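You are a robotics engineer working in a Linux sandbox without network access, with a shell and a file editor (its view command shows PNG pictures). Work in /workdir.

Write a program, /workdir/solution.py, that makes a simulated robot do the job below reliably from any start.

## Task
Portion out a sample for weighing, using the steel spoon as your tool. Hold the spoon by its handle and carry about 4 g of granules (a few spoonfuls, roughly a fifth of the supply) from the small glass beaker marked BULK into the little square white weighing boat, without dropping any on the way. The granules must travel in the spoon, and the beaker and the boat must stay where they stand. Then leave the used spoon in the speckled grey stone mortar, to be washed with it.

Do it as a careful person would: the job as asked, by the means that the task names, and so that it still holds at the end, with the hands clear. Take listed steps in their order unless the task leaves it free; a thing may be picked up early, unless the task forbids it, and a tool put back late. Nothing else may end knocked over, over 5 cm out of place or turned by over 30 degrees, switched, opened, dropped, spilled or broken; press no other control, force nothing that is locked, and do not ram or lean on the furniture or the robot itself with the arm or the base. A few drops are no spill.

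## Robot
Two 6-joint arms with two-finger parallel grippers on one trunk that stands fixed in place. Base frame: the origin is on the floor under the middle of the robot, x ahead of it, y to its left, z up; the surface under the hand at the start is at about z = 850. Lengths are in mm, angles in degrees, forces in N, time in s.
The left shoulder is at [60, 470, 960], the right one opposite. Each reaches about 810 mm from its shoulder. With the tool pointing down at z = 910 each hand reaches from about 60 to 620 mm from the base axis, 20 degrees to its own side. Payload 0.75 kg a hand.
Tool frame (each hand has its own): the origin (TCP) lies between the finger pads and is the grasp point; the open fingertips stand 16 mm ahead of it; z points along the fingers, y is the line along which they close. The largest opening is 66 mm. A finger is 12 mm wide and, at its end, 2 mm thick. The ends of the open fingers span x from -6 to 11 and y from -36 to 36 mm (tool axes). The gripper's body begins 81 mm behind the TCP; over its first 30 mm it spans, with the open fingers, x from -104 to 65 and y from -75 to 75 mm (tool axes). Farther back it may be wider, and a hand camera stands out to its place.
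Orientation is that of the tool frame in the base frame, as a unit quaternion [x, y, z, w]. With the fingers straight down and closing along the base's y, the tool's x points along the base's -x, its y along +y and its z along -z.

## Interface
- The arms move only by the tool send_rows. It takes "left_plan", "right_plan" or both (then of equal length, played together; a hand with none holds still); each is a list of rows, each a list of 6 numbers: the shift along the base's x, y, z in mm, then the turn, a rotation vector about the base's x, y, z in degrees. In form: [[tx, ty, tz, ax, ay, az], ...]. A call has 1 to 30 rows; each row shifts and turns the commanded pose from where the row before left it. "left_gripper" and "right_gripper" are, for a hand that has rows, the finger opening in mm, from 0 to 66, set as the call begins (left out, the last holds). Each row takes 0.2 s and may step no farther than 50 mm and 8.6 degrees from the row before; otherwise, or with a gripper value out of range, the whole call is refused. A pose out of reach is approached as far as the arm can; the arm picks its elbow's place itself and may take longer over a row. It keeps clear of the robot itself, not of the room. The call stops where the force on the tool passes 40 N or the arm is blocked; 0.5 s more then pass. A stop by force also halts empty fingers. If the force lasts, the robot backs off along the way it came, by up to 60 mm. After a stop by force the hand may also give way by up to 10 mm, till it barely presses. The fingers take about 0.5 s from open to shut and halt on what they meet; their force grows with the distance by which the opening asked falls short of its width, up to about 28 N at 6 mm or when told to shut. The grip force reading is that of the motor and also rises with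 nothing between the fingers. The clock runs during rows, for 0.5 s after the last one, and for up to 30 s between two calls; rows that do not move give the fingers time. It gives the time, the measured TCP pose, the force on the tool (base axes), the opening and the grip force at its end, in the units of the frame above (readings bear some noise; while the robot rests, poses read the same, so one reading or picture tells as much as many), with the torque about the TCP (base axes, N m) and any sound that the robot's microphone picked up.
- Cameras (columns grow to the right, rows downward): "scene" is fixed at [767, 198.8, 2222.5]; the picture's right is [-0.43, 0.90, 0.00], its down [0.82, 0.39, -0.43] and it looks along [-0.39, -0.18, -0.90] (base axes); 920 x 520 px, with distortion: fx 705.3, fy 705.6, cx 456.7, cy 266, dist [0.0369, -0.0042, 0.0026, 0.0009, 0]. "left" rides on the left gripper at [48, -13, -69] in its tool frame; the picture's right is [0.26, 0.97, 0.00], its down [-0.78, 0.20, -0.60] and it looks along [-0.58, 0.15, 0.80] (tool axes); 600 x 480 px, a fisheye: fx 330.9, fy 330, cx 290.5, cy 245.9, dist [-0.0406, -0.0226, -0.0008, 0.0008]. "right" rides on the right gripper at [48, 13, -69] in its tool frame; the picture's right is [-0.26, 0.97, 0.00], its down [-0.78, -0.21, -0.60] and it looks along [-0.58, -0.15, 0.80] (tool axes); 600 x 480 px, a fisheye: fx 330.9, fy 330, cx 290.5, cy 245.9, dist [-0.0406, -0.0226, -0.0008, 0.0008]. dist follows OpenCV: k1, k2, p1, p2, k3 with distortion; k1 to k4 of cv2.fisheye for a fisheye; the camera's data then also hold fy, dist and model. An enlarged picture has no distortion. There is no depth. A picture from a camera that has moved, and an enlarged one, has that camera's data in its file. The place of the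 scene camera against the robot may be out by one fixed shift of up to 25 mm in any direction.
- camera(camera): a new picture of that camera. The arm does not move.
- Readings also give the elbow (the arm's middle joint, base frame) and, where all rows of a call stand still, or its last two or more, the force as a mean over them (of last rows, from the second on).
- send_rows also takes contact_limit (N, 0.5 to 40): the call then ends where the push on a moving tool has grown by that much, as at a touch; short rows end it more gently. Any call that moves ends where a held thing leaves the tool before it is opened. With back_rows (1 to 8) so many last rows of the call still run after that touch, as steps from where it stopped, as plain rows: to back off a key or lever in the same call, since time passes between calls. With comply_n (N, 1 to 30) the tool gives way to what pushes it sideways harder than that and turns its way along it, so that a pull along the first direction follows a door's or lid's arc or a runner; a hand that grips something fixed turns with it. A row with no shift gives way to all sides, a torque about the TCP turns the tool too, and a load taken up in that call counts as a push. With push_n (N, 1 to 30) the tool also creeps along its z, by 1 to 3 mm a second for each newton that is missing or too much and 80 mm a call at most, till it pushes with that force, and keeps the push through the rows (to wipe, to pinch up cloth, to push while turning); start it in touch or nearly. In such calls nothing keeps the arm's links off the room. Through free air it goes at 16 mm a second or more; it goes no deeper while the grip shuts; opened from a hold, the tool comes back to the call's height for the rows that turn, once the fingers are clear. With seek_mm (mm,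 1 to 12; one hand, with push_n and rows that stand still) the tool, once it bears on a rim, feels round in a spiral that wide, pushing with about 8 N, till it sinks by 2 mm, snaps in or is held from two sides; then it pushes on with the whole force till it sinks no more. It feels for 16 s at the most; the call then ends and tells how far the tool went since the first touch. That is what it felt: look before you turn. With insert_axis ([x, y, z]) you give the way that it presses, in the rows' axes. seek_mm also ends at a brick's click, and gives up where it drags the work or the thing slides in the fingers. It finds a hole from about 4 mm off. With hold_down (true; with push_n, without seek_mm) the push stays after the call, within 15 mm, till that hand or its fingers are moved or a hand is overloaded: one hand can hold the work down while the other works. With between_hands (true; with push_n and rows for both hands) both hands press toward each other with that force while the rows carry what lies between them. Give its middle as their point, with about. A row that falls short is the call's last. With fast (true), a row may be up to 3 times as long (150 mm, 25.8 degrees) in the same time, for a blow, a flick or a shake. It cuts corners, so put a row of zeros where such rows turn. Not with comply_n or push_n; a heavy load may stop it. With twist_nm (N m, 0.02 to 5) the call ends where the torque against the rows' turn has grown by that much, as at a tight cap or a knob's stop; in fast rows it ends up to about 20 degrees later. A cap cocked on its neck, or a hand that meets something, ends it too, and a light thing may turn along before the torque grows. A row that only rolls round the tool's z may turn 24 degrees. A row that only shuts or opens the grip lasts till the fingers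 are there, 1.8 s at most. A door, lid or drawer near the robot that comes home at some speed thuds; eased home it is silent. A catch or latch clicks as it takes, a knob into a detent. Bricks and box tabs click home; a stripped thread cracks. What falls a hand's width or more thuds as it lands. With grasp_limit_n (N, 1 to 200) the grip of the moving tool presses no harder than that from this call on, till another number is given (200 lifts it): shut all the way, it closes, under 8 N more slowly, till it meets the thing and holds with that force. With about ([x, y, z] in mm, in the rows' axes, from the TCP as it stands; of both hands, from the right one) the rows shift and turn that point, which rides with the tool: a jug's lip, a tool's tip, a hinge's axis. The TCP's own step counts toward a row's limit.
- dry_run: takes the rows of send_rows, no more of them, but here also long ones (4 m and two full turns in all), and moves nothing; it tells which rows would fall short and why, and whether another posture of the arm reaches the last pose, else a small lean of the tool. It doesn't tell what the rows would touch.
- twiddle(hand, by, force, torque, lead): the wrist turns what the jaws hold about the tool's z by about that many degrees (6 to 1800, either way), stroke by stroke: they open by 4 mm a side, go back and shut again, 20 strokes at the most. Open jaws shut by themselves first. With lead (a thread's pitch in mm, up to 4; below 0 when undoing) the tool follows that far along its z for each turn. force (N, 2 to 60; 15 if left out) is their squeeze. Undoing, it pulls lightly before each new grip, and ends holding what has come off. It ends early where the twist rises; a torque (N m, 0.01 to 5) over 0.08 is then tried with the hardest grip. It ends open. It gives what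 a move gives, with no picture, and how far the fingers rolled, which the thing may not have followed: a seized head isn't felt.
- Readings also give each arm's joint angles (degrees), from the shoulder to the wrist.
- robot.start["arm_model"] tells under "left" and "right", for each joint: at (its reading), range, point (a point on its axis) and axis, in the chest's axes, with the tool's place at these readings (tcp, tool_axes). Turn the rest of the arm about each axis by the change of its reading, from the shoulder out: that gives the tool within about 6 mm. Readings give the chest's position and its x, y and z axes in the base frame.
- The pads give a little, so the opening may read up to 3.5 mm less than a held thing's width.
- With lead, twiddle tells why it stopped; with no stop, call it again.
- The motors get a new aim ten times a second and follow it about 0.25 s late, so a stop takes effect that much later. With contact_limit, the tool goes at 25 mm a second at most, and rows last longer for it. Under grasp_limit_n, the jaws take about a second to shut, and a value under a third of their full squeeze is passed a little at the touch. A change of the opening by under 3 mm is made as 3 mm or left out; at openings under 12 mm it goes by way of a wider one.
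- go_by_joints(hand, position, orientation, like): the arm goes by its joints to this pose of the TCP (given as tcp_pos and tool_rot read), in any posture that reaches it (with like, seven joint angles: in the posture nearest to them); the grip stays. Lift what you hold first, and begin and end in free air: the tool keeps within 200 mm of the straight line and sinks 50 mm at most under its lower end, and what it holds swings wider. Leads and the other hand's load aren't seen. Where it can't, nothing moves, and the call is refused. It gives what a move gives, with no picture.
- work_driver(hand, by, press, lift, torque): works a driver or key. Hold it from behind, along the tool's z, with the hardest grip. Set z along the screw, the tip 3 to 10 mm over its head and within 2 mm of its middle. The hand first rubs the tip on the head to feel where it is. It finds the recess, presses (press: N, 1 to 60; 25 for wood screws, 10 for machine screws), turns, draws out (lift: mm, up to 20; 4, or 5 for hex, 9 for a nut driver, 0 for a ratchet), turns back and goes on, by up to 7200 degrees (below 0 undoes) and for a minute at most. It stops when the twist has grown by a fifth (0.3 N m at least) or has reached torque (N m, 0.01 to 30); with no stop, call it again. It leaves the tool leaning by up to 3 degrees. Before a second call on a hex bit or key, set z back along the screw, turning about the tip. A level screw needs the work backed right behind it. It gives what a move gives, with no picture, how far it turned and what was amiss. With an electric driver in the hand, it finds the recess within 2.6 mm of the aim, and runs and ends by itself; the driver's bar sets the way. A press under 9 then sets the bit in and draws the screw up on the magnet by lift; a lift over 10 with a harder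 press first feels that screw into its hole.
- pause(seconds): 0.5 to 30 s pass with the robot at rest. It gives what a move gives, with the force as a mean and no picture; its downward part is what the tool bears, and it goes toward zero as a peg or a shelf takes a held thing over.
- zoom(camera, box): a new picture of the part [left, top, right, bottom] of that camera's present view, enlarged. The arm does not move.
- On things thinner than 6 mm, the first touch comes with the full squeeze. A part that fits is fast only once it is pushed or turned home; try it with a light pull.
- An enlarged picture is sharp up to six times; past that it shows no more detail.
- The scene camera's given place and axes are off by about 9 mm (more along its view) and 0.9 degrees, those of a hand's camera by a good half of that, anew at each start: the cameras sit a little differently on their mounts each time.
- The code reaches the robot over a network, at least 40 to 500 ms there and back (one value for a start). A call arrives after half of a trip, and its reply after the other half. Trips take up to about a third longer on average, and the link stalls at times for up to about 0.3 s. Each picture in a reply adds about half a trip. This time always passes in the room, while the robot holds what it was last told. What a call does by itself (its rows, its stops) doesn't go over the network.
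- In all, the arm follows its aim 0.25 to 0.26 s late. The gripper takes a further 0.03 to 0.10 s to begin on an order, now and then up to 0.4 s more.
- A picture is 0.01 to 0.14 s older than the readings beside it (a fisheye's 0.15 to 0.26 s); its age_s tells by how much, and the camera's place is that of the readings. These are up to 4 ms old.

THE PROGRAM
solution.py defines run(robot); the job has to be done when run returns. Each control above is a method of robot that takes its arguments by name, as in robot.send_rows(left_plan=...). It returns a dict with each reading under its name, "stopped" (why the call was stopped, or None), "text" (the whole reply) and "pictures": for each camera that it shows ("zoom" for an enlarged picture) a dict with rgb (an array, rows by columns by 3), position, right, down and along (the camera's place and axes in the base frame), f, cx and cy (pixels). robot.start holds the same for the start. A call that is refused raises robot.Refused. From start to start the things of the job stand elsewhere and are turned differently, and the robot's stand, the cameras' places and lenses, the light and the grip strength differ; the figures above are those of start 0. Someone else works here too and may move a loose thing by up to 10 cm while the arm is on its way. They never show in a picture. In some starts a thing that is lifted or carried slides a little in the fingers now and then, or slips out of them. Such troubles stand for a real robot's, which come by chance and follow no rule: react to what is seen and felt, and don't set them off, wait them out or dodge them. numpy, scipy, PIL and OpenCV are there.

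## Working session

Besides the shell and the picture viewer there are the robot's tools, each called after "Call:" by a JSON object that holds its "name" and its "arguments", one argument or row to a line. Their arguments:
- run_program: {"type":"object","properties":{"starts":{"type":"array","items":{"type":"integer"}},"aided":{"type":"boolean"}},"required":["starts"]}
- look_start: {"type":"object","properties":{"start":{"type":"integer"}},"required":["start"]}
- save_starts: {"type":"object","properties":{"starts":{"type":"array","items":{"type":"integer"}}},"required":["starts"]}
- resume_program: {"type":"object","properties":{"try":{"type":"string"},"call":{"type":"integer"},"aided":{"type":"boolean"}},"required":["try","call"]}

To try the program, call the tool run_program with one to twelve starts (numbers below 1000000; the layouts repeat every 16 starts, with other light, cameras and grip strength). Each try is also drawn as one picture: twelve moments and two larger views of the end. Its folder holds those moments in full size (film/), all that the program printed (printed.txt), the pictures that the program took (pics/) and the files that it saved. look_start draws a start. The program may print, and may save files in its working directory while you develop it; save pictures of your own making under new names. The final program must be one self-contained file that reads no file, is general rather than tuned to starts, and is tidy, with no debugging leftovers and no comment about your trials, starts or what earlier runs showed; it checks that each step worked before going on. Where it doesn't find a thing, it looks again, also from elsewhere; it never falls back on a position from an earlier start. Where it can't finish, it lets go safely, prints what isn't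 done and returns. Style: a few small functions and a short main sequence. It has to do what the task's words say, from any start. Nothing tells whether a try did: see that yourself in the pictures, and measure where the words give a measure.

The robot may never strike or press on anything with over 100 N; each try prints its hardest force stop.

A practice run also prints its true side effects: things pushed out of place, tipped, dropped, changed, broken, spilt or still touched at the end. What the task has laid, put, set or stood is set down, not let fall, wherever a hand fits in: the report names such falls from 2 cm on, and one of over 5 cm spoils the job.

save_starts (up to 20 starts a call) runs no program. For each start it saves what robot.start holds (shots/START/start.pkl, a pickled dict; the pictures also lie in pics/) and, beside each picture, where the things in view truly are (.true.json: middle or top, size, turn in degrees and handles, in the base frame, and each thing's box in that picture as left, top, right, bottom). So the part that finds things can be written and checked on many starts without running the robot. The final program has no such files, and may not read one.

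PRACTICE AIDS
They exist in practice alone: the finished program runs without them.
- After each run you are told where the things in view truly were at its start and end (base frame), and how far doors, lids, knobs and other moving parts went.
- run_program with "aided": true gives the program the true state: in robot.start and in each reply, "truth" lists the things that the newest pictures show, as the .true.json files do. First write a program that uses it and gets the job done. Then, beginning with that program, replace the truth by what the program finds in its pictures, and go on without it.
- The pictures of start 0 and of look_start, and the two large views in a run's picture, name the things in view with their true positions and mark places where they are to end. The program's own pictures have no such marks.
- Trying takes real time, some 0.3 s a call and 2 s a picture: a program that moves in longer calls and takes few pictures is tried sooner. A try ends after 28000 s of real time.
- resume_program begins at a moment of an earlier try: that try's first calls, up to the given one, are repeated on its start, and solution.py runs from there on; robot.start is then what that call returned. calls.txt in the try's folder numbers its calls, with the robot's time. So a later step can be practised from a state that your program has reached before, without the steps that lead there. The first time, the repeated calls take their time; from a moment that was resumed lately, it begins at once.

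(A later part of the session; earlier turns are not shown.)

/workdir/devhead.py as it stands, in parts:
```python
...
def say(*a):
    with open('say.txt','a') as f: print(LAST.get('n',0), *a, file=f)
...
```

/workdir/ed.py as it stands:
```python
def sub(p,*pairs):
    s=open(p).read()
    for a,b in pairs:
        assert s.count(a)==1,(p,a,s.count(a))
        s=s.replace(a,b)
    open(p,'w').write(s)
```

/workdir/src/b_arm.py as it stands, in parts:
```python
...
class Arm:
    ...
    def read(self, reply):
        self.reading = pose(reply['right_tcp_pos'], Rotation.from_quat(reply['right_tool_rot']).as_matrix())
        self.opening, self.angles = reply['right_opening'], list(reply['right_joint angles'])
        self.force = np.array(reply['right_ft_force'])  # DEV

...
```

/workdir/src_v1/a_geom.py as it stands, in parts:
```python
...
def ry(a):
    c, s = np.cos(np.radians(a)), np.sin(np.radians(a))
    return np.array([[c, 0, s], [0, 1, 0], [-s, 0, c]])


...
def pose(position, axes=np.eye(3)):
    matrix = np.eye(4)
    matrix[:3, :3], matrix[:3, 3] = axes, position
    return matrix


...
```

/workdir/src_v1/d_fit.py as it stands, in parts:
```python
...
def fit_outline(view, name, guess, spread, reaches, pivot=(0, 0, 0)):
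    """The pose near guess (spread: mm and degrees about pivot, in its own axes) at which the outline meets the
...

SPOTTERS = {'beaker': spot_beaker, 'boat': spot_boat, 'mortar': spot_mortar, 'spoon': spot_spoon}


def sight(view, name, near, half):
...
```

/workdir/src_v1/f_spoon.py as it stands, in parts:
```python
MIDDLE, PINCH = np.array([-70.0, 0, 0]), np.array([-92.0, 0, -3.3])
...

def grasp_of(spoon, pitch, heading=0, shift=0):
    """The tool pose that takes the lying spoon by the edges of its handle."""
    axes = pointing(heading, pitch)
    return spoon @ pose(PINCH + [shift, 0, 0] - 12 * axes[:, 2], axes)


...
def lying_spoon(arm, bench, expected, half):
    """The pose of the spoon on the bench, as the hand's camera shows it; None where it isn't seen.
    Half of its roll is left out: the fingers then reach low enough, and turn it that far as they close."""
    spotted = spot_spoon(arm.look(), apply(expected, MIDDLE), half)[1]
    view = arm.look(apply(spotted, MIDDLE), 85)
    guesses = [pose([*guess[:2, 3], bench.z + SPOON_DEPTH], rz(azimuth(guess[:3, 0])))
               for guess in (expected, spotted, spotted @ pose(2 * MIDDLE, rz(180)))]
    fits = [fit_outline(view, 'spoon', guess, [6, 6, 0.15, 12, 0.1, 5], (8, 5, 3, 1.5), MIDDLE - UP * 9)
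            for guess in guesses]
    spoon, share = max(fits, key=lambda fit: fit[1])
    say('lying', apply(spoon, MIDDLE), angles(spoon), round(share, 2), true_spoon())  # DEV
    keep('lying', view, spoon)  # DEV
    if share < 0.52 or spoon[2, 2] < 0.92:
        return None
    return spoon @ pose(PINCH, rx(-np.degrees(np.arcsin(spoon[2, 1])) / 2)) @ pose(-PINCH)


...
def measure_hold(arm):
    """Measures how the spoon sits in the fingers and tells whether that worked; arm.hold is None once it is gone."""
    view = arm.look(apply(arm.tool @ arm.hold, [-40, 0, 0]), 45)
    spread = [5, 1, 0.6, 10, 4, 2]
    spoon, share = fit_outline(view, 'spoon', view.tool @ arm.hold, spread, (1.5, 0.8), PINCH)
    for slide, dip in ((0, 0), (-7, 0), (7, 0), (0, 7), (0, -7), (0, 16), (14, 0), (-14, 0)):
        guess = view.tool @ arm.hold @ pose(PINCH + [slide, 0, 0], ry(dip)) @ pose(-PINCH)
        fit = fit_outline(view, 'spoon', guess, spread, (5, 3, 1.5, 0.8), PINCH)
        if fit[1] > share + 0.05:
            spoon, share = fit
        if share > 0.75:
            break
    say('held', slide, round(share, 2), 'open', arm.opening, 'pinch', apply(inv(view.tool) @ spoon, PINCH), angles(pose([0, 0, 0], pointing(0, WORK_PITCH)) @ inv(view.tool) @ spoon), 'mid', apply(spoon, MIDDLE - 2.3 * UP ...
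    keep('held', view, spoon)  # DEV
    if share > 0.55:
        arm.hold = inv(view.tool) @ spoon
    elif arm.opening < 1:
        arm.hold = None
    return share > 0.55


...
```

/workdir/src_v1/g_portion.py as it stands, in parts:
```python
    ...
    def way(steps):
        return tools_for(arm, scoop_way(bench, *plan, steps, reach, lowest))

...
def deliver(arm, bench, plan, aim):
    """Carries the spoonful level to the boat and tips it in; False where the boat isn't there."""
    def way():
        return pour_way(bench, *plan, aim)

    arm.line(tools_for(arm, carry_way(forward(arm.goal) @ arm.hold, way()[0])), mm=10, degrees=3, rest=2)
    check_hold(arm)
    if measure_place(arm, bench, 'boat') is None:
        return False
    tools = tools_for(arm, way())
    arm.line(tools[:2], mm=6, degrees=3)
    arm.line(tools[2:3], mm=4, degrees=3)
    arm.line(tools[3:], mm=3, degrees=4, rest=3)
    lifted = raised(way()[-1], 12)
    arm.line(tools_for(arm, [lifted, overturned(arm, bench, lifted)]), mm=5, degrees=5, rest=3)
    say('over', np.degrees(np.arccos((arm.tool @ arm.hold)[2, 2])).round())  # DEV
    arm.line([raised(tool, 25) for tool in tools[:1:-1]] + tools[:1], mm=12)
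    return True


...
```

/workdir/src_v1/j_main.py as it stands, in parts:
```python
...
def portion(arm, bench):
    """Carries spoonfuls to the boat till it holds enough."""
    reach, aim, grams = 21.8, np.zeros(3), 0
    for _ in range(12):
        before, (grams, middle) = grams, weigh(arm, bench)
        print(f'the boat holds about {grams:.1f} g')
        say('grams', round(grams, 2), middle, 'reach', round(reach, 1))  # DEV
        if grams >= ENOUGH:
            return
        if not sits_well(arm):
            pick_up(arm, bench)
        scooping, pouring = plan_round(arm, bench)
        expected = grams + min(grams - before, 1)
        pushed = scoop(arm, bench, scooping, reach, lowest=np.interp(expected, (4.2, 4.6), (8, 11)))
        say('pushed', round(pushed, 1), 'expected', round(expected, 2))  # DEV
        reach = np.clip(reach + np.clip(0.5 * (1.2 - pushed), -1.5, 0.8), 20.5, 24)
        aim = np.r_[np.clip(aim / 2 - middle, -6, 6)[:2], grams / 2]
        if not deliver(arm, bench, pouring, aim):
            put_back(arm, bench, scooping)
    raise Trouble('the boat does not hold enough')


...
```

View /workdir/runs/058_start130/shots.png

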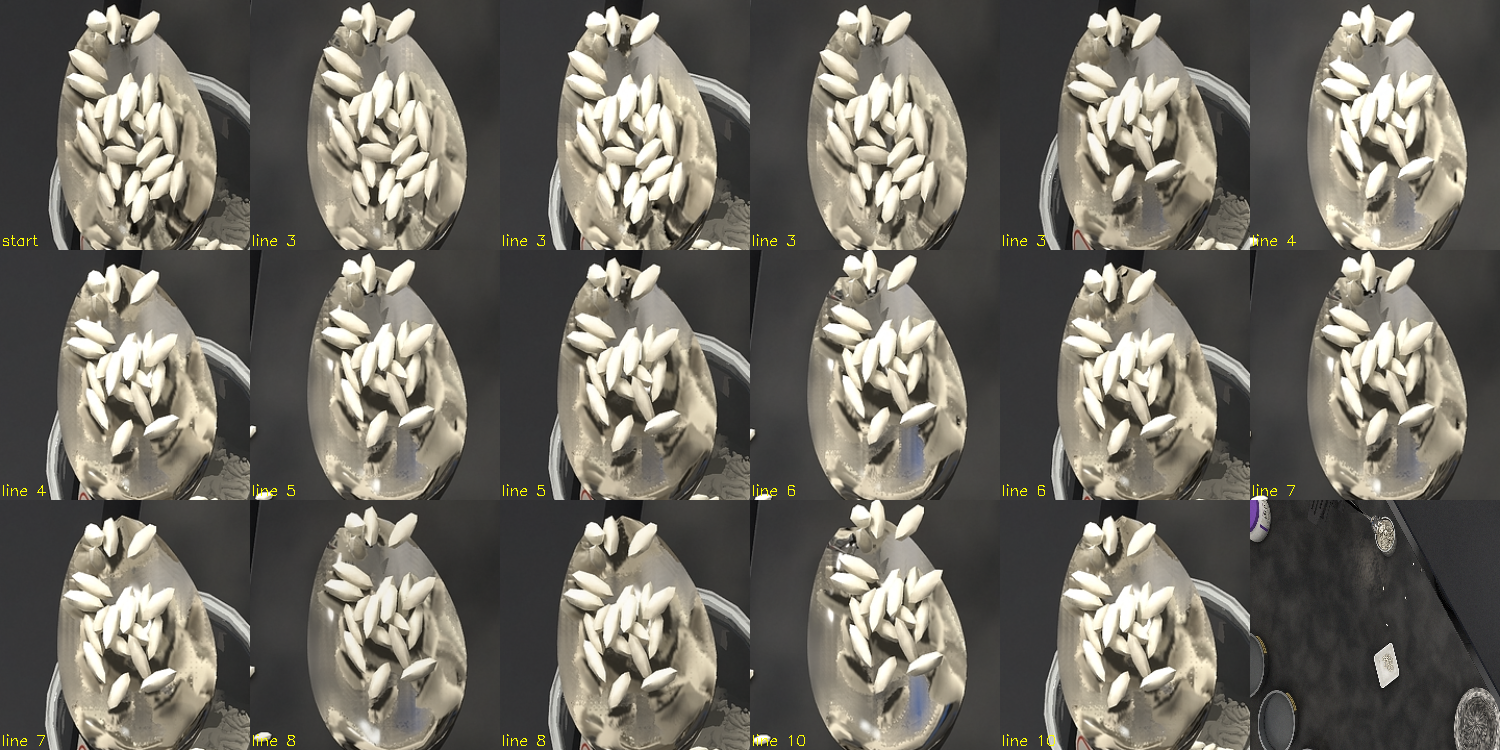

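```bash
cd /workdir && python - <<'E'
from ed import sub
s=open('src/f_spoon.py').read()
a=s.index("    spread = [5, 1, 0.6, 10, 4, 2]\n");b=s.index("    say('held'")
s=s[:a]+'''    held, spread = view.tool @ arm.hold, [5, 1, 0.6, 10, 4, 2]
    slid = [held @ pose(PINCH + [slide, 0, 0], ry(dip)) @ pose(-PINCH) for slide, dip in SLIDES]
    moved = max((fit_outline(view, 'spoon', guess, spread, (5, 3, 1.5, 0.8), PINCH) for guess in slid), key=share_of)
    kept = fit_outline(view, 'spoon', held, spread, (1.5, 0.8), PINCH)
    spoon, share = moved if share_of(moved) > share_of(kept) + 0.12 else kept
'''+s[b:]
open('src/f_spoon.py','w').write(s)
sub('src/f_spoon.py',("say('held', slide,","say('held', int(spoon is moved[0]),"),
("    spoon, share = max(fits, key=lambda fit: fit[1])\n","    spoon, share = max(fits, key=share_of)\n"),
("""

def grasp_of(""","""
# Ways in which the spoon may have moved in the fingers: along its handle, and dipping.
SLIDES = [(0, 0), (-7, 0), (7, 0), (0, 7), (0, -7), (0, 16), (14, 0), (-14, 0)]


def grasp_of("""))
sub('src/d_fit.py',("""

SPOTTERS = {""","""

def share_of(fit):
    return fit[1]


SPOTTERS = {"""))
sub('src/g_portion.py',("way()[0])), mm=10, degrees=3, rest=2)","way()[0])), mm=7, degrees=2, rest=2)"))
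sub('src/j_main.py',("grams + min(grams - before, 1)","grams + min(0.9 * (grams - before), 1.2)"))
E
sed -n 1,14p src/f_spoon.py; python build.py dev
```

```text
MIDDLE, PINCH = np.array([-70.0, 0, 0]), np.array([-92.0, 0, -3.3])
WORK_PITCH = 54
# Grasps by preference: the hand's pitch, its heading against the spoon's, and a shift along the handle.
GRASPS = [(pitch, heading, shift) for shift in (0, 16, -26)
          for pitch, heading in ((WORK_PITCH, 0), (70, 0), (90, 0), (90, 180), (70, 180), (54, 180))]

# Ways in which the spoon may have moved in the fingers: along its handle, and dipping.
SLIDES = [(0, 0), (-7, 0), (7, 0), (0, 7), (0, -7), (0, 16), (14, 0), (-14, 0)]


def grasp_of(spoon, pitch, heading=0, shift=0):
    """The tool pose that takes the lying spoon by the edges of its handle."""
```

Call:
{"name": "run_program", "arguments": {
  "starts": [140,141,142,143,144,145,146,147]
}}

```text
start 140: the program ran to its end; ended at 489 s after 195 calls; force stops 0; side effects: none; picture: runs/059_start140/film.png
truly, at the start (base frame, mm): sampling spoon middle [381.0, -347.0, 857.0], turned 167.0 degrees; beaker middle [331.0, -251.0, 886.0], turned -83.0 degrees; weighing boat middle [379.0, -38.0, 858.0], turned -69.0 degrees; mortar middle [410.0, 92.0, 895.0], turned 1.0 degrees; bench towel middle [371.0, 698.0, 851.0], its own corners [[250.0, 849.0, 852.0], [259.0, 551.0, 852.0], [482.0, 552.0, 851.0], [474.0, 848.0, 851.0]], 100% lying open; granulate jar cap middle [548.0, -500.0, 927.0], turned -96.0 degrees; blister pouch middle [579.0, 520.0, 854.0], turned -96.0 degrees; granulate jar middle [548.0, -500.0, 891.0], turned -96.0 degrees; blister pouch middle [579.0, 630.0, 854.0], turned -91.0 degrees
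truly, at the end (base frame, mm): sampling spoon middle [432.0, 74.0, 923.0], turned 134.0 degrees; beaker middle [328.0, -245.0, 886.0], turned -81.0 degrees; weighing boat middle [379.0, -38.0, 858.0], turned -69.0 degrees; mortar middle [410.0, 92.0, 895.0], turned 1.0 degrees; bench towel middle [371.0, 698.0, 851.0], its own corners [[250.0, 849.0, 852.0], [259.0, 551.0, 852.0], [482.0, 552.0, 851.0], [474.0, 848.0, 851.0]], 100% lying open; granulate jar cap middle [548.0, -500.0, 927.0], turned -96.0 degrees; blister pouch middle [579.0, 520.0, 854.0], turned -96.0 degrees; granulate jar middle [548.0, -500.0, 891.0], turned -96.0 degrees; blister pouch middle [579.0, 630.0, 854.0], turned -91.0 degrees; release card middle [518.0, -720.0, 851.0], turned -86.0 degrees; blister pouch middle [579.0, 740.0, 854.0], turned -86.0 degrees
truly, parts that move: prep bench fourth drawer slides from 0 (shut) to 380 (open) mm: 0 at the start, 0 to 0 on the way, 0 at the end; prep bench third top drawer slides from 0 (shut) to 380 (open) mm: 0 at the start, 0 to 0 on the way, 0 at the end; prep bench fifth drawer slides from 0 (shut) to 380 (open) mm: 0 at the start, 0 to 0 on the way, 0 at the end
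the boat holds about 0.0 g
the boat holds about 1.9 g
the boat holds about 3.0 g
the boat holds about 3.7 g
the boat holds about 4.5 g

start 141: the program ran to its end; ended at 952 s after 369 calls; force stops 0; side effects: none; picture: runs/059_start141/film.png
truly, at the start (base frame, mm): sampling spoon middle [314.0, -372.0, 857.0], turned -3.0 degrees; beaker middle [385.0, -235.0, 886.0], turned -160.0 degrees; weighing boat middle [348.0, -4.0, 858.0], turned -105.0 degrees; mortar middle [320.0, 231.0, 895.0], turned -139.0 degrees; blister pouch middle [578.0, 520.0, 854.0], turned -96.0 degrees; bench towel middle [371.0, 698.0, 851.0], its own corners [[250.0, 849.0, 852.0], [258.0, 551.0, 852.0], [482.0, 552.0, 851.0], [473.0, 849.0, 851.0]], 100% lying open; blister pouch middle [578.0, 630.0, 854.0], turned -91.0 degrees; blister pouch middle [578.0, 740.0, 854.0], turned -86.0 degrees
truly, at the end (base frame, mm): sampling spoon middle [345.0, 216.0, 923.0], turned 118.0 degrees; beaker middle [376.0, -228.0, 886.0], turned -159.0 degrees; weighing boat middle [348.0, -4.0, 858.0], turned -105.0 degrees; mortar middle [320.0, 231.0, 895.0], turned -139.0 degrees; bench towel middle [371.0, 698.0, 851.0], its own corners [[250.0, 849.0, 852.0], [258.0, 551.0, 852.0], [482.0, 552.0, 851.0], [473.0, 849.0, 851.0]], 100% lying open; blister pouch middle [578.0, 520.0, 854.0], turned -96.0 degrees; blister pouch middle [578.0, 630.0, 854.0], turned -91.0 degrees; release card middle [518.0, -720.0, 851.0], turned -86.0 degrees; blister pouch middle [578.0, 740.0, 854.0], turned -86.0 degrees
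truly, parts that move: prep bench fourth drawer slides from 0 (shut) to 380 (open) mm: 0 at the start, 0 to 0 on the way, 0 at the end
the boat holds about 0.0 g
the boat holds about 0.9 g
the boat holds about 1.8 g
the boat holds about 2.3 g
the boat holds about 3.0 g
the boat holds about 3.3 g
the boat holds about 3.5 g
the boat holds about 3.6 g
the boat holds about 3.9 g

start 142: the program ran to its end; ended at 425 s after 189 calls; force stops 0; side effects: none; picture: runs/059_start142/film.png
truly, at the start (base frame, mm): sampling spoon middle [391.0, -313.0, 857.0], turned 135.0 degrees; beaker middle [251.0, -85.0, 886.0], turned 162.0 degrees; weighing boat middle [361.0, -31.0, 858.0], turned 33.0 degrees; mortar middle [275.0, 129.0, 895.0], turned 74.0 degrees; granulate jar cap middle [498.0, -450.0, 927.0], turned -96.0 degrees; granulate jar middle [498.0, -450.0, 891.0], turned -96.0 degrees; funnel middle [648.0, 80.0, 912.0], turned -90.0 degrees; test sieve middle [648.0, -220.0, 867.0], turned -90.0 degrees
truly, at the end (base frame, mm): sampling spoon middle [293.0, 108.0, 922.0], turned 123.0 degrees; beaker middle [251.0, -85.0, 886.0], turned 159.0 degrees; weighing boat middle [361.0, -32.0, 858.0], turned 33.0 degrees; mortar middle [275.0, 129.0, 895.0], turned 74.0 degrees; bench towel middle [321.0, 748.0, 851.0], its own corners [[200.0, 899.0, 852.0], [208.0, 601.0, 852.0], [432.0, 602.0, 851.0], [423.0, 899.0, 851.0]], 100% lying open; granulate jar cap middle [498.0, -450.0, 927.0], turned -96.0 degrees; blister pouch middle [528.0, 570.0, 854.0], turned -96.0 degrees; granulate jar middle [498.0, -450.0, 891.0], turned -96.0 degrees; release card middle [468.0, -670.0, 851.0], turned -86.0 degrees; blister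 pouch middle [528.0, 790.0, 854.0], turned -86.0 degrees
truly, parts that move: prep bench fourth drawer slides from 0 (shut) to 380 (open) mm: 0 at the start, 0 to 0 on the way, 0 at the end; prep bench third top drawer slides from 0 (shut) to 380 (open) mm: 0 at the start, 0 to 0 on the way, 0 at the end
the boat holds about 0.0 g
the boat holds about 1.8 g
the boat holds about 2.9 g
the boat holds about 3.8 g

start 143: the program ran to its end; ended at 743 s after 351 calls; force stops 6, the hardest at 40 N; side effects: none; picture: runs/059_start143/film.png
truly, at the start (base frame, mm): sampling spoon middle [351.0, -250.0, 857.0], turned -100.0 degrees; beaker middle [365.0, -127.0, 886.0], turned 75.0 degrees; weighing boat middle [481.0, 36.0, 858.0], turned 80.0 degrees; mortar middle [374.0, 175.0, 895.0], turned 99.0 degrees; granulate jar cap middle [598.0, -450.0, 927.0], turned -96.0 degrees
truly, at the end (base frame, mm): sampling spoon middle [393.0, 153.0, 923.0], turned 118.0 degrees; beaker middle [364.0, -123.0, 886.0], turned 72.0 degrees; weighing boat middle [482.0, 33.0, 858.0], turned 77.0 degrees; mortar middle [374.0, 175.0, 895.0], turned 99.0 degrees; bench towel middle [421.0, 748.0, 851.0], its own corners [[300.0, 899.0, 852.0], [308.0, 601.0, 852.0], [532.0, 602.0, 851.0], [523.0, 899.0, 851.0]], 100% lying open; blister pouch middle [628.0, 570.0, 854.0], turned -96.0 degrees; release card middle [568.0, -670.0, 851.0], turned -86.0 degrees; granulate jar middle [598.0, -450.0, 891.0], turned -96.0 degrees; blister pouch middle [628.0, 680.0, 854.0], turned -91.0 degrees
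truly, parts that move: prep bench fourth drawer slides from 0 (shut) to 380 (open) mm: 0 at the start, 0 to 0 on the way, 0 at the end; prep bench third top drawer slides from 0 (shut) to 380 (open) mm: 0 at the start, 0 to 0 on the way, 0 at the end; prep bench fifth drawer slides from 0 (shut) to 380 (open) mm: 0 at the start, 0 to 0 on the way, 0 at the end
the boat holds about 0.0 g
the boat holds about 0.6 g
the boat holds about 1.5 g
the boat holds about 2.6 g
the boat holds about 2.7 g
the boat holds about 3.3 g
the boat holds about 4.0 g
stow: stopped in row 7 (right hand): the force on the tool passed its limit at 40 N (the readings are from after the stop); the commanded pose is now the measured one
stow: stopped in row 6 (right hand): the force on the tool passed its limit at 40 N (the readings are from after the stop); the commanded pose is now the measured one
stow: stopped in row 4 (right hand): the force on the tool passed its limit at 40 N (the readings are from after the stop); the commanded pose is now the measured one

start 144: the program ran to its end; ended at 587 s after 239 calls; force stops 0; side effects: none; picture: runs/059_start144/film.png
truly, at the start (base frame, mm): sampling spoon middle [358.0, -390.0, 857.0], turned 176.0 degrees; beaker middle [429.0, -215.0, 886.0], turned -27.0 degrees; weighing boat middle [374.0, -35.0, 858.0], turned 178.0 degrees; mortar middle [368.0, 181.0, 895.0], turned -114.0 degrees; blister pouch middle [578.0, 520.0, 854.0], turned -96.0 degrees; bench towel middle [371.0, 698.0, 851.0], its own corners [[250.0, 849.0, 852.0], [258.0, 551.0, 852.0], [482.0, 552.0, 851.0], [473.0, 849.0, 851.0]], 100% lying open; blister pouch middle [578.0, 630.0, 854.0], turned -91.0 degrees; blister pouch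 middle [578.0, 740.0, 854.0], turned -86.0 degrees
truly, at the end (base frame, mm): sampling spoon middle [386.0, 159.0, 923.0], turned 121.0 degrees; beaker middle [427.0, -219.0, 886.0], turned -28.0 degrees; weighing boat middle [374.0, -35.0, 858.0], turned 178.0 degrees; mortar middle [368.0, 181.0, 895.0], turned -114.0 degrees; bench towel middle [371.0, 698.0, 851.0], its own corners [[250.0, 849.0, 852.0], [258.0, 551.0, 852.0], [482.0, 552.0, 851.0], [473.0, 849.0, 851.0]], 100% lying open; granulate jar cap middle [548.0, -500.0, 927.0], turned -96.0 degrees; blister pouch middle [578.0, 520.0, 854.0], turned -96.0 degrees; blister pouch middle [578.0, 630.0, 854.0], turned -91.0 degrees; granulate jar middle [548.0, -500.0, 891.0], turned -96.0 degrees; release card middle [518.0, -720.0, 851.0], turned -86.0 degrees; blister pouch middle [578.0, 740.0, 854.0], turned -86.0 degrees
truly, parts that move: prep bench fourth drawer slides from 0 (shut) to 380 (open) mm: 0 at the start, 0 to 0 on the way, 0 at the end; prep bench third top drawer slides from 0 (shut) to 380 (open) mm: 0 at the start, 0 to 0 on the way, 0 at the end
the boat holds about 0.0 g
the boat holds about 0.7 g
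the boat holds about 1.6 g
the boat holds about 2.3 g
the boat holds about 3.4 g
the boat holds about 4.1 g

start 145: the program ran to its end; ended at 575 s after 233 calls; force stops 0; side effects: none; picture: runs/059_start145/film.png
truly, at the start (base frame, mm): sampling spoon middle [345.0, -227.0, 857.0], turned -76.0 degrees; beaker middle [406.0, -67.0, 886.0], turned -26.0 degrees; weighing boat middle [291.0, 24.0, 858.0], turned -179.0 degrees; mortar middle [310.0, 231.0, 895.0], turned -164.0 degrees; granulate jar cap middle [548.0, -400.0, 927.0], turned -96.0 degrees
truly, at the end (base frame, mm): sampling spoon middle [330.0, 200.0, 927.0], turned 117.0 degrees; beaker middle [402.0, -66.0, 886.0], turned -22.0 degrees; weighing boat middle [291.0, 24.0, 858.0], turned -179.0 degrees; mortar middle [310.0, 231.0, 895.0], turned -164.0 degrees; bench towel middle [371.0, 798.0, 851.0], its own corners [[250.0, 949.0, 852.0], [259.0, 651.0, 852.0], [482.0, 652.0, 851.0], [474.0, 948.0, 851.0]], 100% lying open; granulate jar cap middle [548.0, -400.0, 927.0], turned -96.0 degrees; release card middle [518.0, -620.0, 851.0], turned -86.0 degrees; granulate jar middle [548.0, -400.0, 891.0], turned -96.0 degrees; blister pouch middle [579.0, 730.0, 854.0], turned -91.0 degrees
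truly, parts that move: prep bench fourth drawer slides from 0 (shut) to 380 (open) mm: 0 at the start, 0 to 0 on the way, 0 at the end
the boat holds about 0.0 g
the boat holds about 1.4 g
the boat holds about 2.5 g
the boat holds about 3.4 g
the boat holds about 3.5 g
the boat holds about 4.3 g

start 146: the program ran to its end; ended at 1420 s after 559 calls; force stops 0; side effects: none; picture: runs/059_start146/film.png
truly, at the start (base frame, mm): sampling spoon middle [407.0, -250.0, 857.0], turned -123.0 degrees; beaker middle [244.0, -156.0, 886.0], turned -32.0 degrees; weighing boat middle [387.0, -2.0, 858.0], turned 160.0 degrees; mortar middle [267.0, 246.0, 895.0], turned -171.0 degrees; granulate jar cap middle [498.0, -450.0, 927.0], turned -96.0 degrees; granulate jar middle [498.0, -450.0, 891.0], turned -96.0 degrees
truly, at the end (base frame, mm): sampling spoon middle [286.0, 226.0, 923.0], turned 131.0 degrees; beaker middle [234.0, -142.0, 886.0], turned -30.0 degrees; weighing boat middle [387.0, -2.0, 858.0], turned 160.0 degrees; mortar middle [267.0, 246.0, 895.0], turned -171.0 degrees; granulate jar cap middle [498.0, -450.0, 927.0], turned -96.0 degrees; bench towel middle [321.0, 748.0, 851.0], its own corners [[200.0, 899.0, 852.0], [208.0, 601.0, 852.0], [432.0, 602.0, 851.0], [423.0, 899.0, 851.0]], 100% lying open; blister pouch middle [528.0, 570.0, 854.0], turned -96.0 degrees; granulate jar middle [498.0, -450.0, 891.0], turned -96.0 degrees; release card middle [468.0, -670.0, 851.0], turned -86.0 degrees; blister pouch middle [528.0, 680.0, 854.0], turned -91.0 degrees; blister pouch middle [528.0, 790.0, 854.0], turned -86.0 degrees; marker pen middle [368.0, -870.0, 859.0], turned -60.0 degrees; rubber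 stamp middle [618.0, -620.0, 889.0], turned -90.0 degrees
truly, parts that move: prep bench fourth drawer slides from 0 (shut) to 380 (open) mm: 0 at the start, 0 to 0 on the way, 0 at the end
the boat holds about 0.0 g
the boat holds about 1.3 g
the boat holds about 2.3 g
the boat holds about 2.3 g
the boat holds about 2.7 g
the boat holds about 2.9 g
the boat holds about 3.1 g
the boat holds about 3.3 g
the boat holds about 3.4 g
the boat holds about 3.3 g
the boat holds about 3.4 g
the boat holds about 3.4 g
portion: the boat does not hold enough
the boat holds about 3.6 g
the boat holds about 3.6 g
the boat holds about 3.8 g

start 147: the program ran to its end; ended at 461 s after 198 calls; force stops 0; side effects: none; picture: runs/059_start147/film.png
truly, at the start (base frame, mm): sampling spoon middle [282.0, -270.0, 857.0], turned 113.0 degrees; beaker middle [294.0, -87.0, 886.0], turned -141.0 degrees; weighing boat middle [404.0, 27.0, 858.0], turned -18.0 degrees; mortar middle [413.0, 256.0, 895.0], turned -80.0 degrees; granulate jar cap middle [548.0, -350.0, 927.0], turned -96.0 degrees; granulate jar middle [548.0, -350.0, 891.0], turned -96.0 degrees
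truly, at the end (base frame, mm): sampling spoon middle [415.0, 223.0, 925.0], turned 90.0 degrees; beaker middle [291.0, -81.0, 886.0], turned -140.0 degrees; weighing boat middle [404.0, 27.0, 858.0], turned -18.0 degrees; mortar middle [413.0, 256.0, 895.0], turned -80.0 degrees; marker pen middle [418.0, -770.0, 859.0], turned -60.0 degrees; release card middle [518.0, -570.0, 851.0], turned -86.0 degrees; blister pouch middle [578.0, 670.0, 854.0], turned -96.0 degrees; bench towel middle [371.0, 848.0, 851.0], its own corners [[250.0, 999.0, 852.0], [258.0, 701.0, 852.0], [482.0, 702.0, 851.0], [473.0, 999.0, 851.0]], 100% lying open; granulate jar middle [548.0, -350.0, 891.0], turned -96.0 degrees
truly, parts that move: prep bench fourth drawer slides from 0 (shut) to 380 (open) mm: 0 at the start, 0 to 0 on the way, 0 at the end
the boat holds about 0.0 g
the boat holds about 1.3 g
the boat holds about 3.1 g
the boat holds about 3.7 g
the boat holds about 4.2 g
```

```bash
cd /workdir; python rep.py 059; python yl.py 059; grep "pushed\|misses\|plan\|grams" runs/059_start146/say.txt | cut -c1-130; grep -A40 "grams 4" runs/059_start143/say.txt | cut -c1-120
```

```text
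059_start140 g ['1.91', '2.95', '3.66', '4.49'] push ['1.3', '2.1', '1.5', '1.4'] over 107.0 takes 1 minshare 0.69 chg ['1051'] stops 0 strays 0
059_start141 g ['0.86', '1.83', '2.3', '2.95', '3.35', '3.45', '3.6', '3.89'] push ['-0.4', '1.6', '2.0', '2.2', '0.6', '0.9', '2.1', '0.9'] over 108.0 takes 2 minshare 0.61 chg ['1095'] stops 0 strays 0
059_start142 g ['1.8', '2.89', '3.82'] push ['-0.6', '0.4', '0.1'] over 108.0 takes 2 minshare 0.67 chg ['1233'] stops 0 strays 0
059_start143 g ['0.58', '1.46', '2.63', '2.67', '3.25', '4.04'] push ['-0.6', '-0.2', '0.2', '-0.1', '-0.0', '3.4'] over 107.0 takes 3 minshare 0.52 chg ['1053'] stops 6 strays 6 327:0.92[ 1.9 -0.5  5.3 -0.8 -2.  -3.5]
059_start144 g ['0.66', '1.58', '2.35', '3.36', '4.07'] push ['-1.4', '-2.1', '-0.3', '-0.7', '-0.6'] over 108.0 takes 1 minshare 0.61 chg ['1005'] stops 0 strays 0
059_start145 g ['1.4', '2.54', '3.37', '3.51', '4.29'] push ['1.3', '1.2', '0.6', '-0.6', '1.4'] over 107.0 takes 1 minshare 0.65 chg ['1100'] stops 0 strays 0
059_start146 g ['1.3', '2.3', '2.29', '2.66', '2.92', '3.12', '3.27', '3.38', '3.31', '3.36', '3.43', '3.63', '3.6', '3.85'] push ['1.5', '0.7', '1.1', '1.7', '2.5', '1.0', '0.9', '1.0', '0.8', '0.8', '1.3', '1.0', '0.6', '1.4'] over 106.0 takes 1 minshare 0.58 chg ['1205'] stops 0 strays 0
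059_start147 g ['1.33', '3.14', '3.68', '4.19'] push ['2.9', '2.5', '0.2', '0.8'] over 106.0 takes 1 minshare 0.58 chg ['1143'] stops 0 strays 0
49
0 8 yield [0.57 0.63 1.31 1.83 1.9 ] push [-1.4  -0.84  0.45  1.92  2.9 ] reach 21.8
1 8 yield [0.88 0.91 1.02 1.34 1.81] push [-2.1  -0.77  0.95  2.22  2.5 ] reach 22.1
2 8 yield [-0.01  0.33  0.74  1.    1.17] push [-0.3  -0.02  0.4   1.65  2.  ] reach 22.2
3 7 yield [0.04 0.1  0.51 0.9  1.01] push [-0.7  -0.64  0.8   1.9   2.2 ] reach 22.3
4 5 yield [0.26 0.32 0.58 0.75 0.78] push [-0.6  -0.36  0.6   2.06  2.5 ] reach 22.8
5 3 yield [0.1  0.12 0.2  0.67 0.79] push [0.9  0.92 1.   2.92 3.4 ] reach 22.3
6 2 yield [0.15 0.15 0.15 0.15 0.15] push [0.9  1.02 1.5  1.98 2.1 ] reach 21.6
7 2 yield [0.11 0.13 0.2  0.27 0.29] push [0.9  0.91 0.95 0.99 1.  ] reach 21.4
miss mean [ 0.79  0.05  0.38 -0.2  -0.21  0.21 -0.07 -0.05 -0.23  0.2  -0.11 -0.06 -0.01  0.53 -0.88]
miss sd [0.89 1.14 1.51 0.78 0.75 1.04 0.56 0.64 0.6  0.44 0.62 0.86 0.77 1.38 1.51]
[ 0.61 -0.1   0.08  0.01 -0.08  0.05  0.02  0.15  0.01 -0.03 -0.11 -0.04  0.05  0.22  0.   -0.07 -0.06 -0.01 -0.04] 0.2749772670036418 0.4253427774004563
-9 0 8 0.63 0.34
0 0.7 8 0.74 0.38
0.7 1.5 16 0.33 0.34
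1.5 2.5 8 0.72 0.51
2.5 9 1 0.79 0.0
29 grams 0.0 [0. 0. 0.] reach 21.8
56 plan (110, 0) (110, 0, 80, -90) [15.9 16.4 16.7] 50 82
67 misses [ 1.7  0.2 -0.4] [0.  0.4 0.1] [-0.1 -0.1  0.3] [ 0.3 -0.4 -0.8] [-0.5  0.3 -0.9]
71 pushed 1.5 expected 0.0
88 grams 1.3 [-7.   1.9  0. ] reach 21.7
89 plan (110, 0) (110, 0, 80, -90) [15.9 16.4 16.7] 50 82
100 misses [ 2.2  1.6 -0.3] [-0.2  0.3  0.8] [-0.2  0.8 -0.9] [ 0.2 -1.5 -0.3] [-0.3 -0.1 -0.7]
104 pushed 0.7 expected 2.46
121 grams 2.3 [-4.6  2.1  0. ] reach 21.9
122 plan (110, 0) (110, 0, 80, -90) [16.  16.2 16.8] 52 86
134 misses [1.2 0.7 0.3] [-0.8 -0.2  0.1] [-0.6 -0.7  0. ] [-0.5  0.9 -0.4] [ 0.3  0.7 -2. ]
138 pushed 1.1 expected 3.2
155 grams 2.29 [-4.   1.1  0. ] reach 21.9
156 plan (110, 0) (110, 0, 80, -90) [16.  16.2 16.8] 52 86
168 misses [ 1.2 -1.9  2.4] [ 0.4 -1.7  1.2] [ 0.2 -0.8  0.2] [-0.2  0.3  0.2] [-0.3  1.8 -1.8]
172 pushed 1.7 expected 2.28
189 grams 2.66 [-4.1  1.3  0. ] reach 21.7
190 plan (110, 0) (110, 0, 80, -90) [16.1 16.  16.8] 52 77
204 misses [-0.9  0.8  1.3] [-0.5  0.8  0.5] [-0.8  0.4 -0.8] [ 0.1 -0.5 -0.1] [ 1.   2.1 -2.4]
209 pushed 2.5 expected 3.0
226 grams 2.92 [-4.2 -0.1  0. ] reach 21.1
227 plan (110, 0) (110, 0, 80, -90) [16.1 16.  16.8] 53 77
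240 misses [1.3 1.5 0.6] [-1.2 -0.1 -0.5] [0.1 0.3 0.6] [-0.  -0.1 -0.9] [-0.5  1.5 -2.9]
244 pushed 1.0 expected 3.15
261 grams 3.12 [-3.8  0.3  0. ] reach 21.2
262 plan (110, 0) (110, 0, 80, -90) [16.2 15.9 16.8] 53 76
274 misses [0.9 0.2 1. ] [-0.2 -1.5  0. ] [-0.2 -0.9 -0.1] [ 0.3  0.3 -0.2] [ 1.7  2.2 -3. ]
278 pushed 0.9 expected 3.3
295 grams 3.27 [-3.3  0.7  0. ] reach 21.3
296 plan (110, 0) (100, 0, 80, -90) [16.2 16.4 16.8] 54 74
308 misses [ 1.9  0.8 -0.5] [-1.9 -1.8  2.3] [-0.4  0.3 -0.4] [ 0.9 -0.1 -1.6] [ 0.8  2.5 -3.3]
312 pushed 1.0 expected 3.41
328 grams 3.38 [-3.5  0.7  0. ] reach 21.4
329 plan (110, 0) (100, 0, 80, -90) [16.2 16.4 16.8] 53 74
342 misses [ 1.3  0.3 -0.7] [-1.3 -1.4  1.1] [-0.  -0.2  0.2] [-0.8  0.8 -1.3] [ 0.9  3.3 -3.4]
346 pushed 0.8 expected 3.47
363 grams 3.31 [-3.4  0.8  0. ] reach 21.6
364 plan (110, 0) (100, 0, 80, -90) [16.2 16.4 16.8] 52 79
376 misses [ 2.5 -0.6  1.1] [ 0.2 -0.8  2.9] [-0.1 -1.2 -0. ] [ 0.3  0.4 -0.8] [ 0.7  0.6 -3.8]
380 pushed 0.8 expected 3.24
397 grams 3.36 [-3.4  0.9  0. ] reach 21.8
398 plan (110, 0) (100, 0, 80, -90) [16.2 16.4 16.8] 51 79
412 misses [ 1.8  0.8 -0.1] [-0.5  0.3  0. ] [-0.   0.7 -0.2] [ 0.4  0.8 -0.5] [ 1.8  1.9 -3.2]
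416 pushed 1.3 expected 3.4
433 grams 3.43 [-3.5  0.7  0. ] reach 21.8
434 plan (110, 0) (100, 0, 80, -90) [16.2 16.4 16.7] 51 80
448 misses [1.1 0.6 1.7] [-0.5 -1.3  0.5] [-1.   0.1 -0.4] [-0.3  1.  -2.1] [ 1.1  3.3 -3.4]
452 pushed 1.0 expected 3.5
470 grams 3.63 [-3.2  0.3  0. ] reach 21.8
471 plan (110, 0) (100, 0, 80, -90) [16.2 16.4 16.7] 51 85
484 misses [ 1.  -2.   2.3] [ 0.3  0.1 -0.7] [-0.2 -0.5 -0.5] [-0.   1.3 -1.7] [ 1.   2.6 -3.8]
488 pushed 0.6 expected 4.83
505 grams 3.6 [-3.6  0.2  0. ] reach 22.1
506 plan (110, 0) (110, 0, 80, -90) [16.2 15.9 16.7] 51 83
520 misses [-0.3 -0.4  0.1] [ 0.1  0.1 -0.9] [-0.5  0.7 -0. ] [ 0.4  0.5 -1.8] [ 0.8  2.1 -2.6]
524 pushed 1.4 expected 3.57
541 grams 3.85 [-2.9  0.2  0. ] reach 22.0
285 grams 4.04 [-2.8  0.6  0. ] reach 22.9
286 held 0 0.91 open 5.7 pinch [-1.4 -0.4  9. ] [ 0.7 -0.1  2.5] mid [404.6   2.8 954.5] [60.7  0.1  2.4] 
288 mortar [4.1 0.4 1.5] 0.91 None
288 mortar way 496 (140, 56, -60, 24) [82.1 24.  14.7]
288 tip over 10.916820325398692
289 STOP [62.7 42.3 39.7 -6.3 59.5 81.4] stopped in row 30 (right hand): the force on the tool passed its limit at 40 N 
290 stay [63.  42.1 39.7 -6.7 59.6 82.1]
291 STOP [63.2 42.2 40.7 -7.7 57.5 77.7] stopped in row 7 (right hand): the force on the tool passed its limit at 40 N (
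292 stay [63.5 42.  40.9 -8.1 57.4 78. ]
294 held 0 0.53 open 5.7 pinch [-0.8 -0.3  9.4] [0.8 0.1 3. ] mid [ 369.8  134.  1005.3] [133.6  42.  -49. ] 
295 held 0 0.56 open 5.7 pinch [-0.7 -0.3  9.4] [0.7 0.1 3.1] mid [ 369.7  134.  1005.4] [133.5  42.  -49. ] 
297 mortar [ 0.5  0.5 -0.2] 0.9 None
297 mortar way 550 (140, 56, -60, 24) [81.9 23.8 14.7]
297 tip over 10.858377689332686
298 STOP [62.2 42.5 39.1 -4.8 61.  84.2] stopped in row 30 (right hand): the force on the tool passed its limit at 40 N 
299 stay [62.3 42.8 38.6 -4.9 61.3 84.4]
300 STOP [62.6 42.5 39.6 -6.4 58.6 79.6] stopped in row 6 (right hand): the force on the tool passed its limit at 40 N (
301 stay [62.7 42.4 39.2 -6.7 58.8 79.8]
303 held 0 0.52 open 5.7 pinch [-1.  -0.2  9.1] [ 0.7 -0.1  1.8] mid [ 375.   130.7 1013.5] [132.3  39.7 -49.4] 
304 held 0 0.53 open 5.7 pinch [-1.  -0.2  9. ] [0.8 0.2 2.6] mid [ 375.1  130.5 1013.6] [132.1  39.9 -48.7] 
310 touch 0 [1.2 0.7 3.7] None [19.8  3.1 14.3]
316 lying [ 465.3 -235.7  858.6] [139.7  -0.   -2.8] 0.92 
323 touch 0 [2.  0.7 1.5] None [-24.6  -5.    0.3]
324 shut (54, 0, 0) 6.0 [2.5 0.8 1.7] 
327 held 1 0.92 open 6.0 pinch [ 0.9 -0.7 14.3] [-0.  -1.8 -0.9] mid [ 463.  -235.9  916.6] [139.6  -1.5  -2.3] 
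329 mortar [-0.1 -0.1  0.3] 0.89 None
329 mortar way 759 (110, 56, -75, 24) [82.3 24.3 17.9]
329 tip over 7.6242889764828305
330 STOP [ 68.4  43.2  37.6 -24.3  66.7 106.3] stopped in row 30 (right hand): the force on the tool passed its limit at
331 stay [ 68.4  42.9  37.6 -24.4  66.8 106.5]
332 STOP [ 68.7  42.5  39.9 -26.2  64.5 105.6] stopped in row 4 (right hand): the force on the tool passed its limit at 
333 stay [ 68.7  42.5  39.6 -26.2  64.8 105.7]
335 held 0 0.6 open 6.0 pinch [ 1.2 -0.6 14.3] [ 0.5 -1.5  1.1] mid [ 369.1  124.  1004.7] [113.4  41.8 -51.6] 
336 held 0 0.6 open 6.0 pinch [ 1.2 -0.6 14. ] [ 0.6 -1.5  1.8] mid [ 368.8  123.7 1004.9] [113.5  41.8 -50.9] 
338 mortar [-0.5 -0.1  0. ] 0.84 None
338 mortar way 793 (110, 56, -75, 24) [82.3 24.3 20.6]
338 tip over 11.940092094020242
343 inside [ 0.3 -1.  -0.4] 
344 open 
346 left  None
349 changed 1053
```

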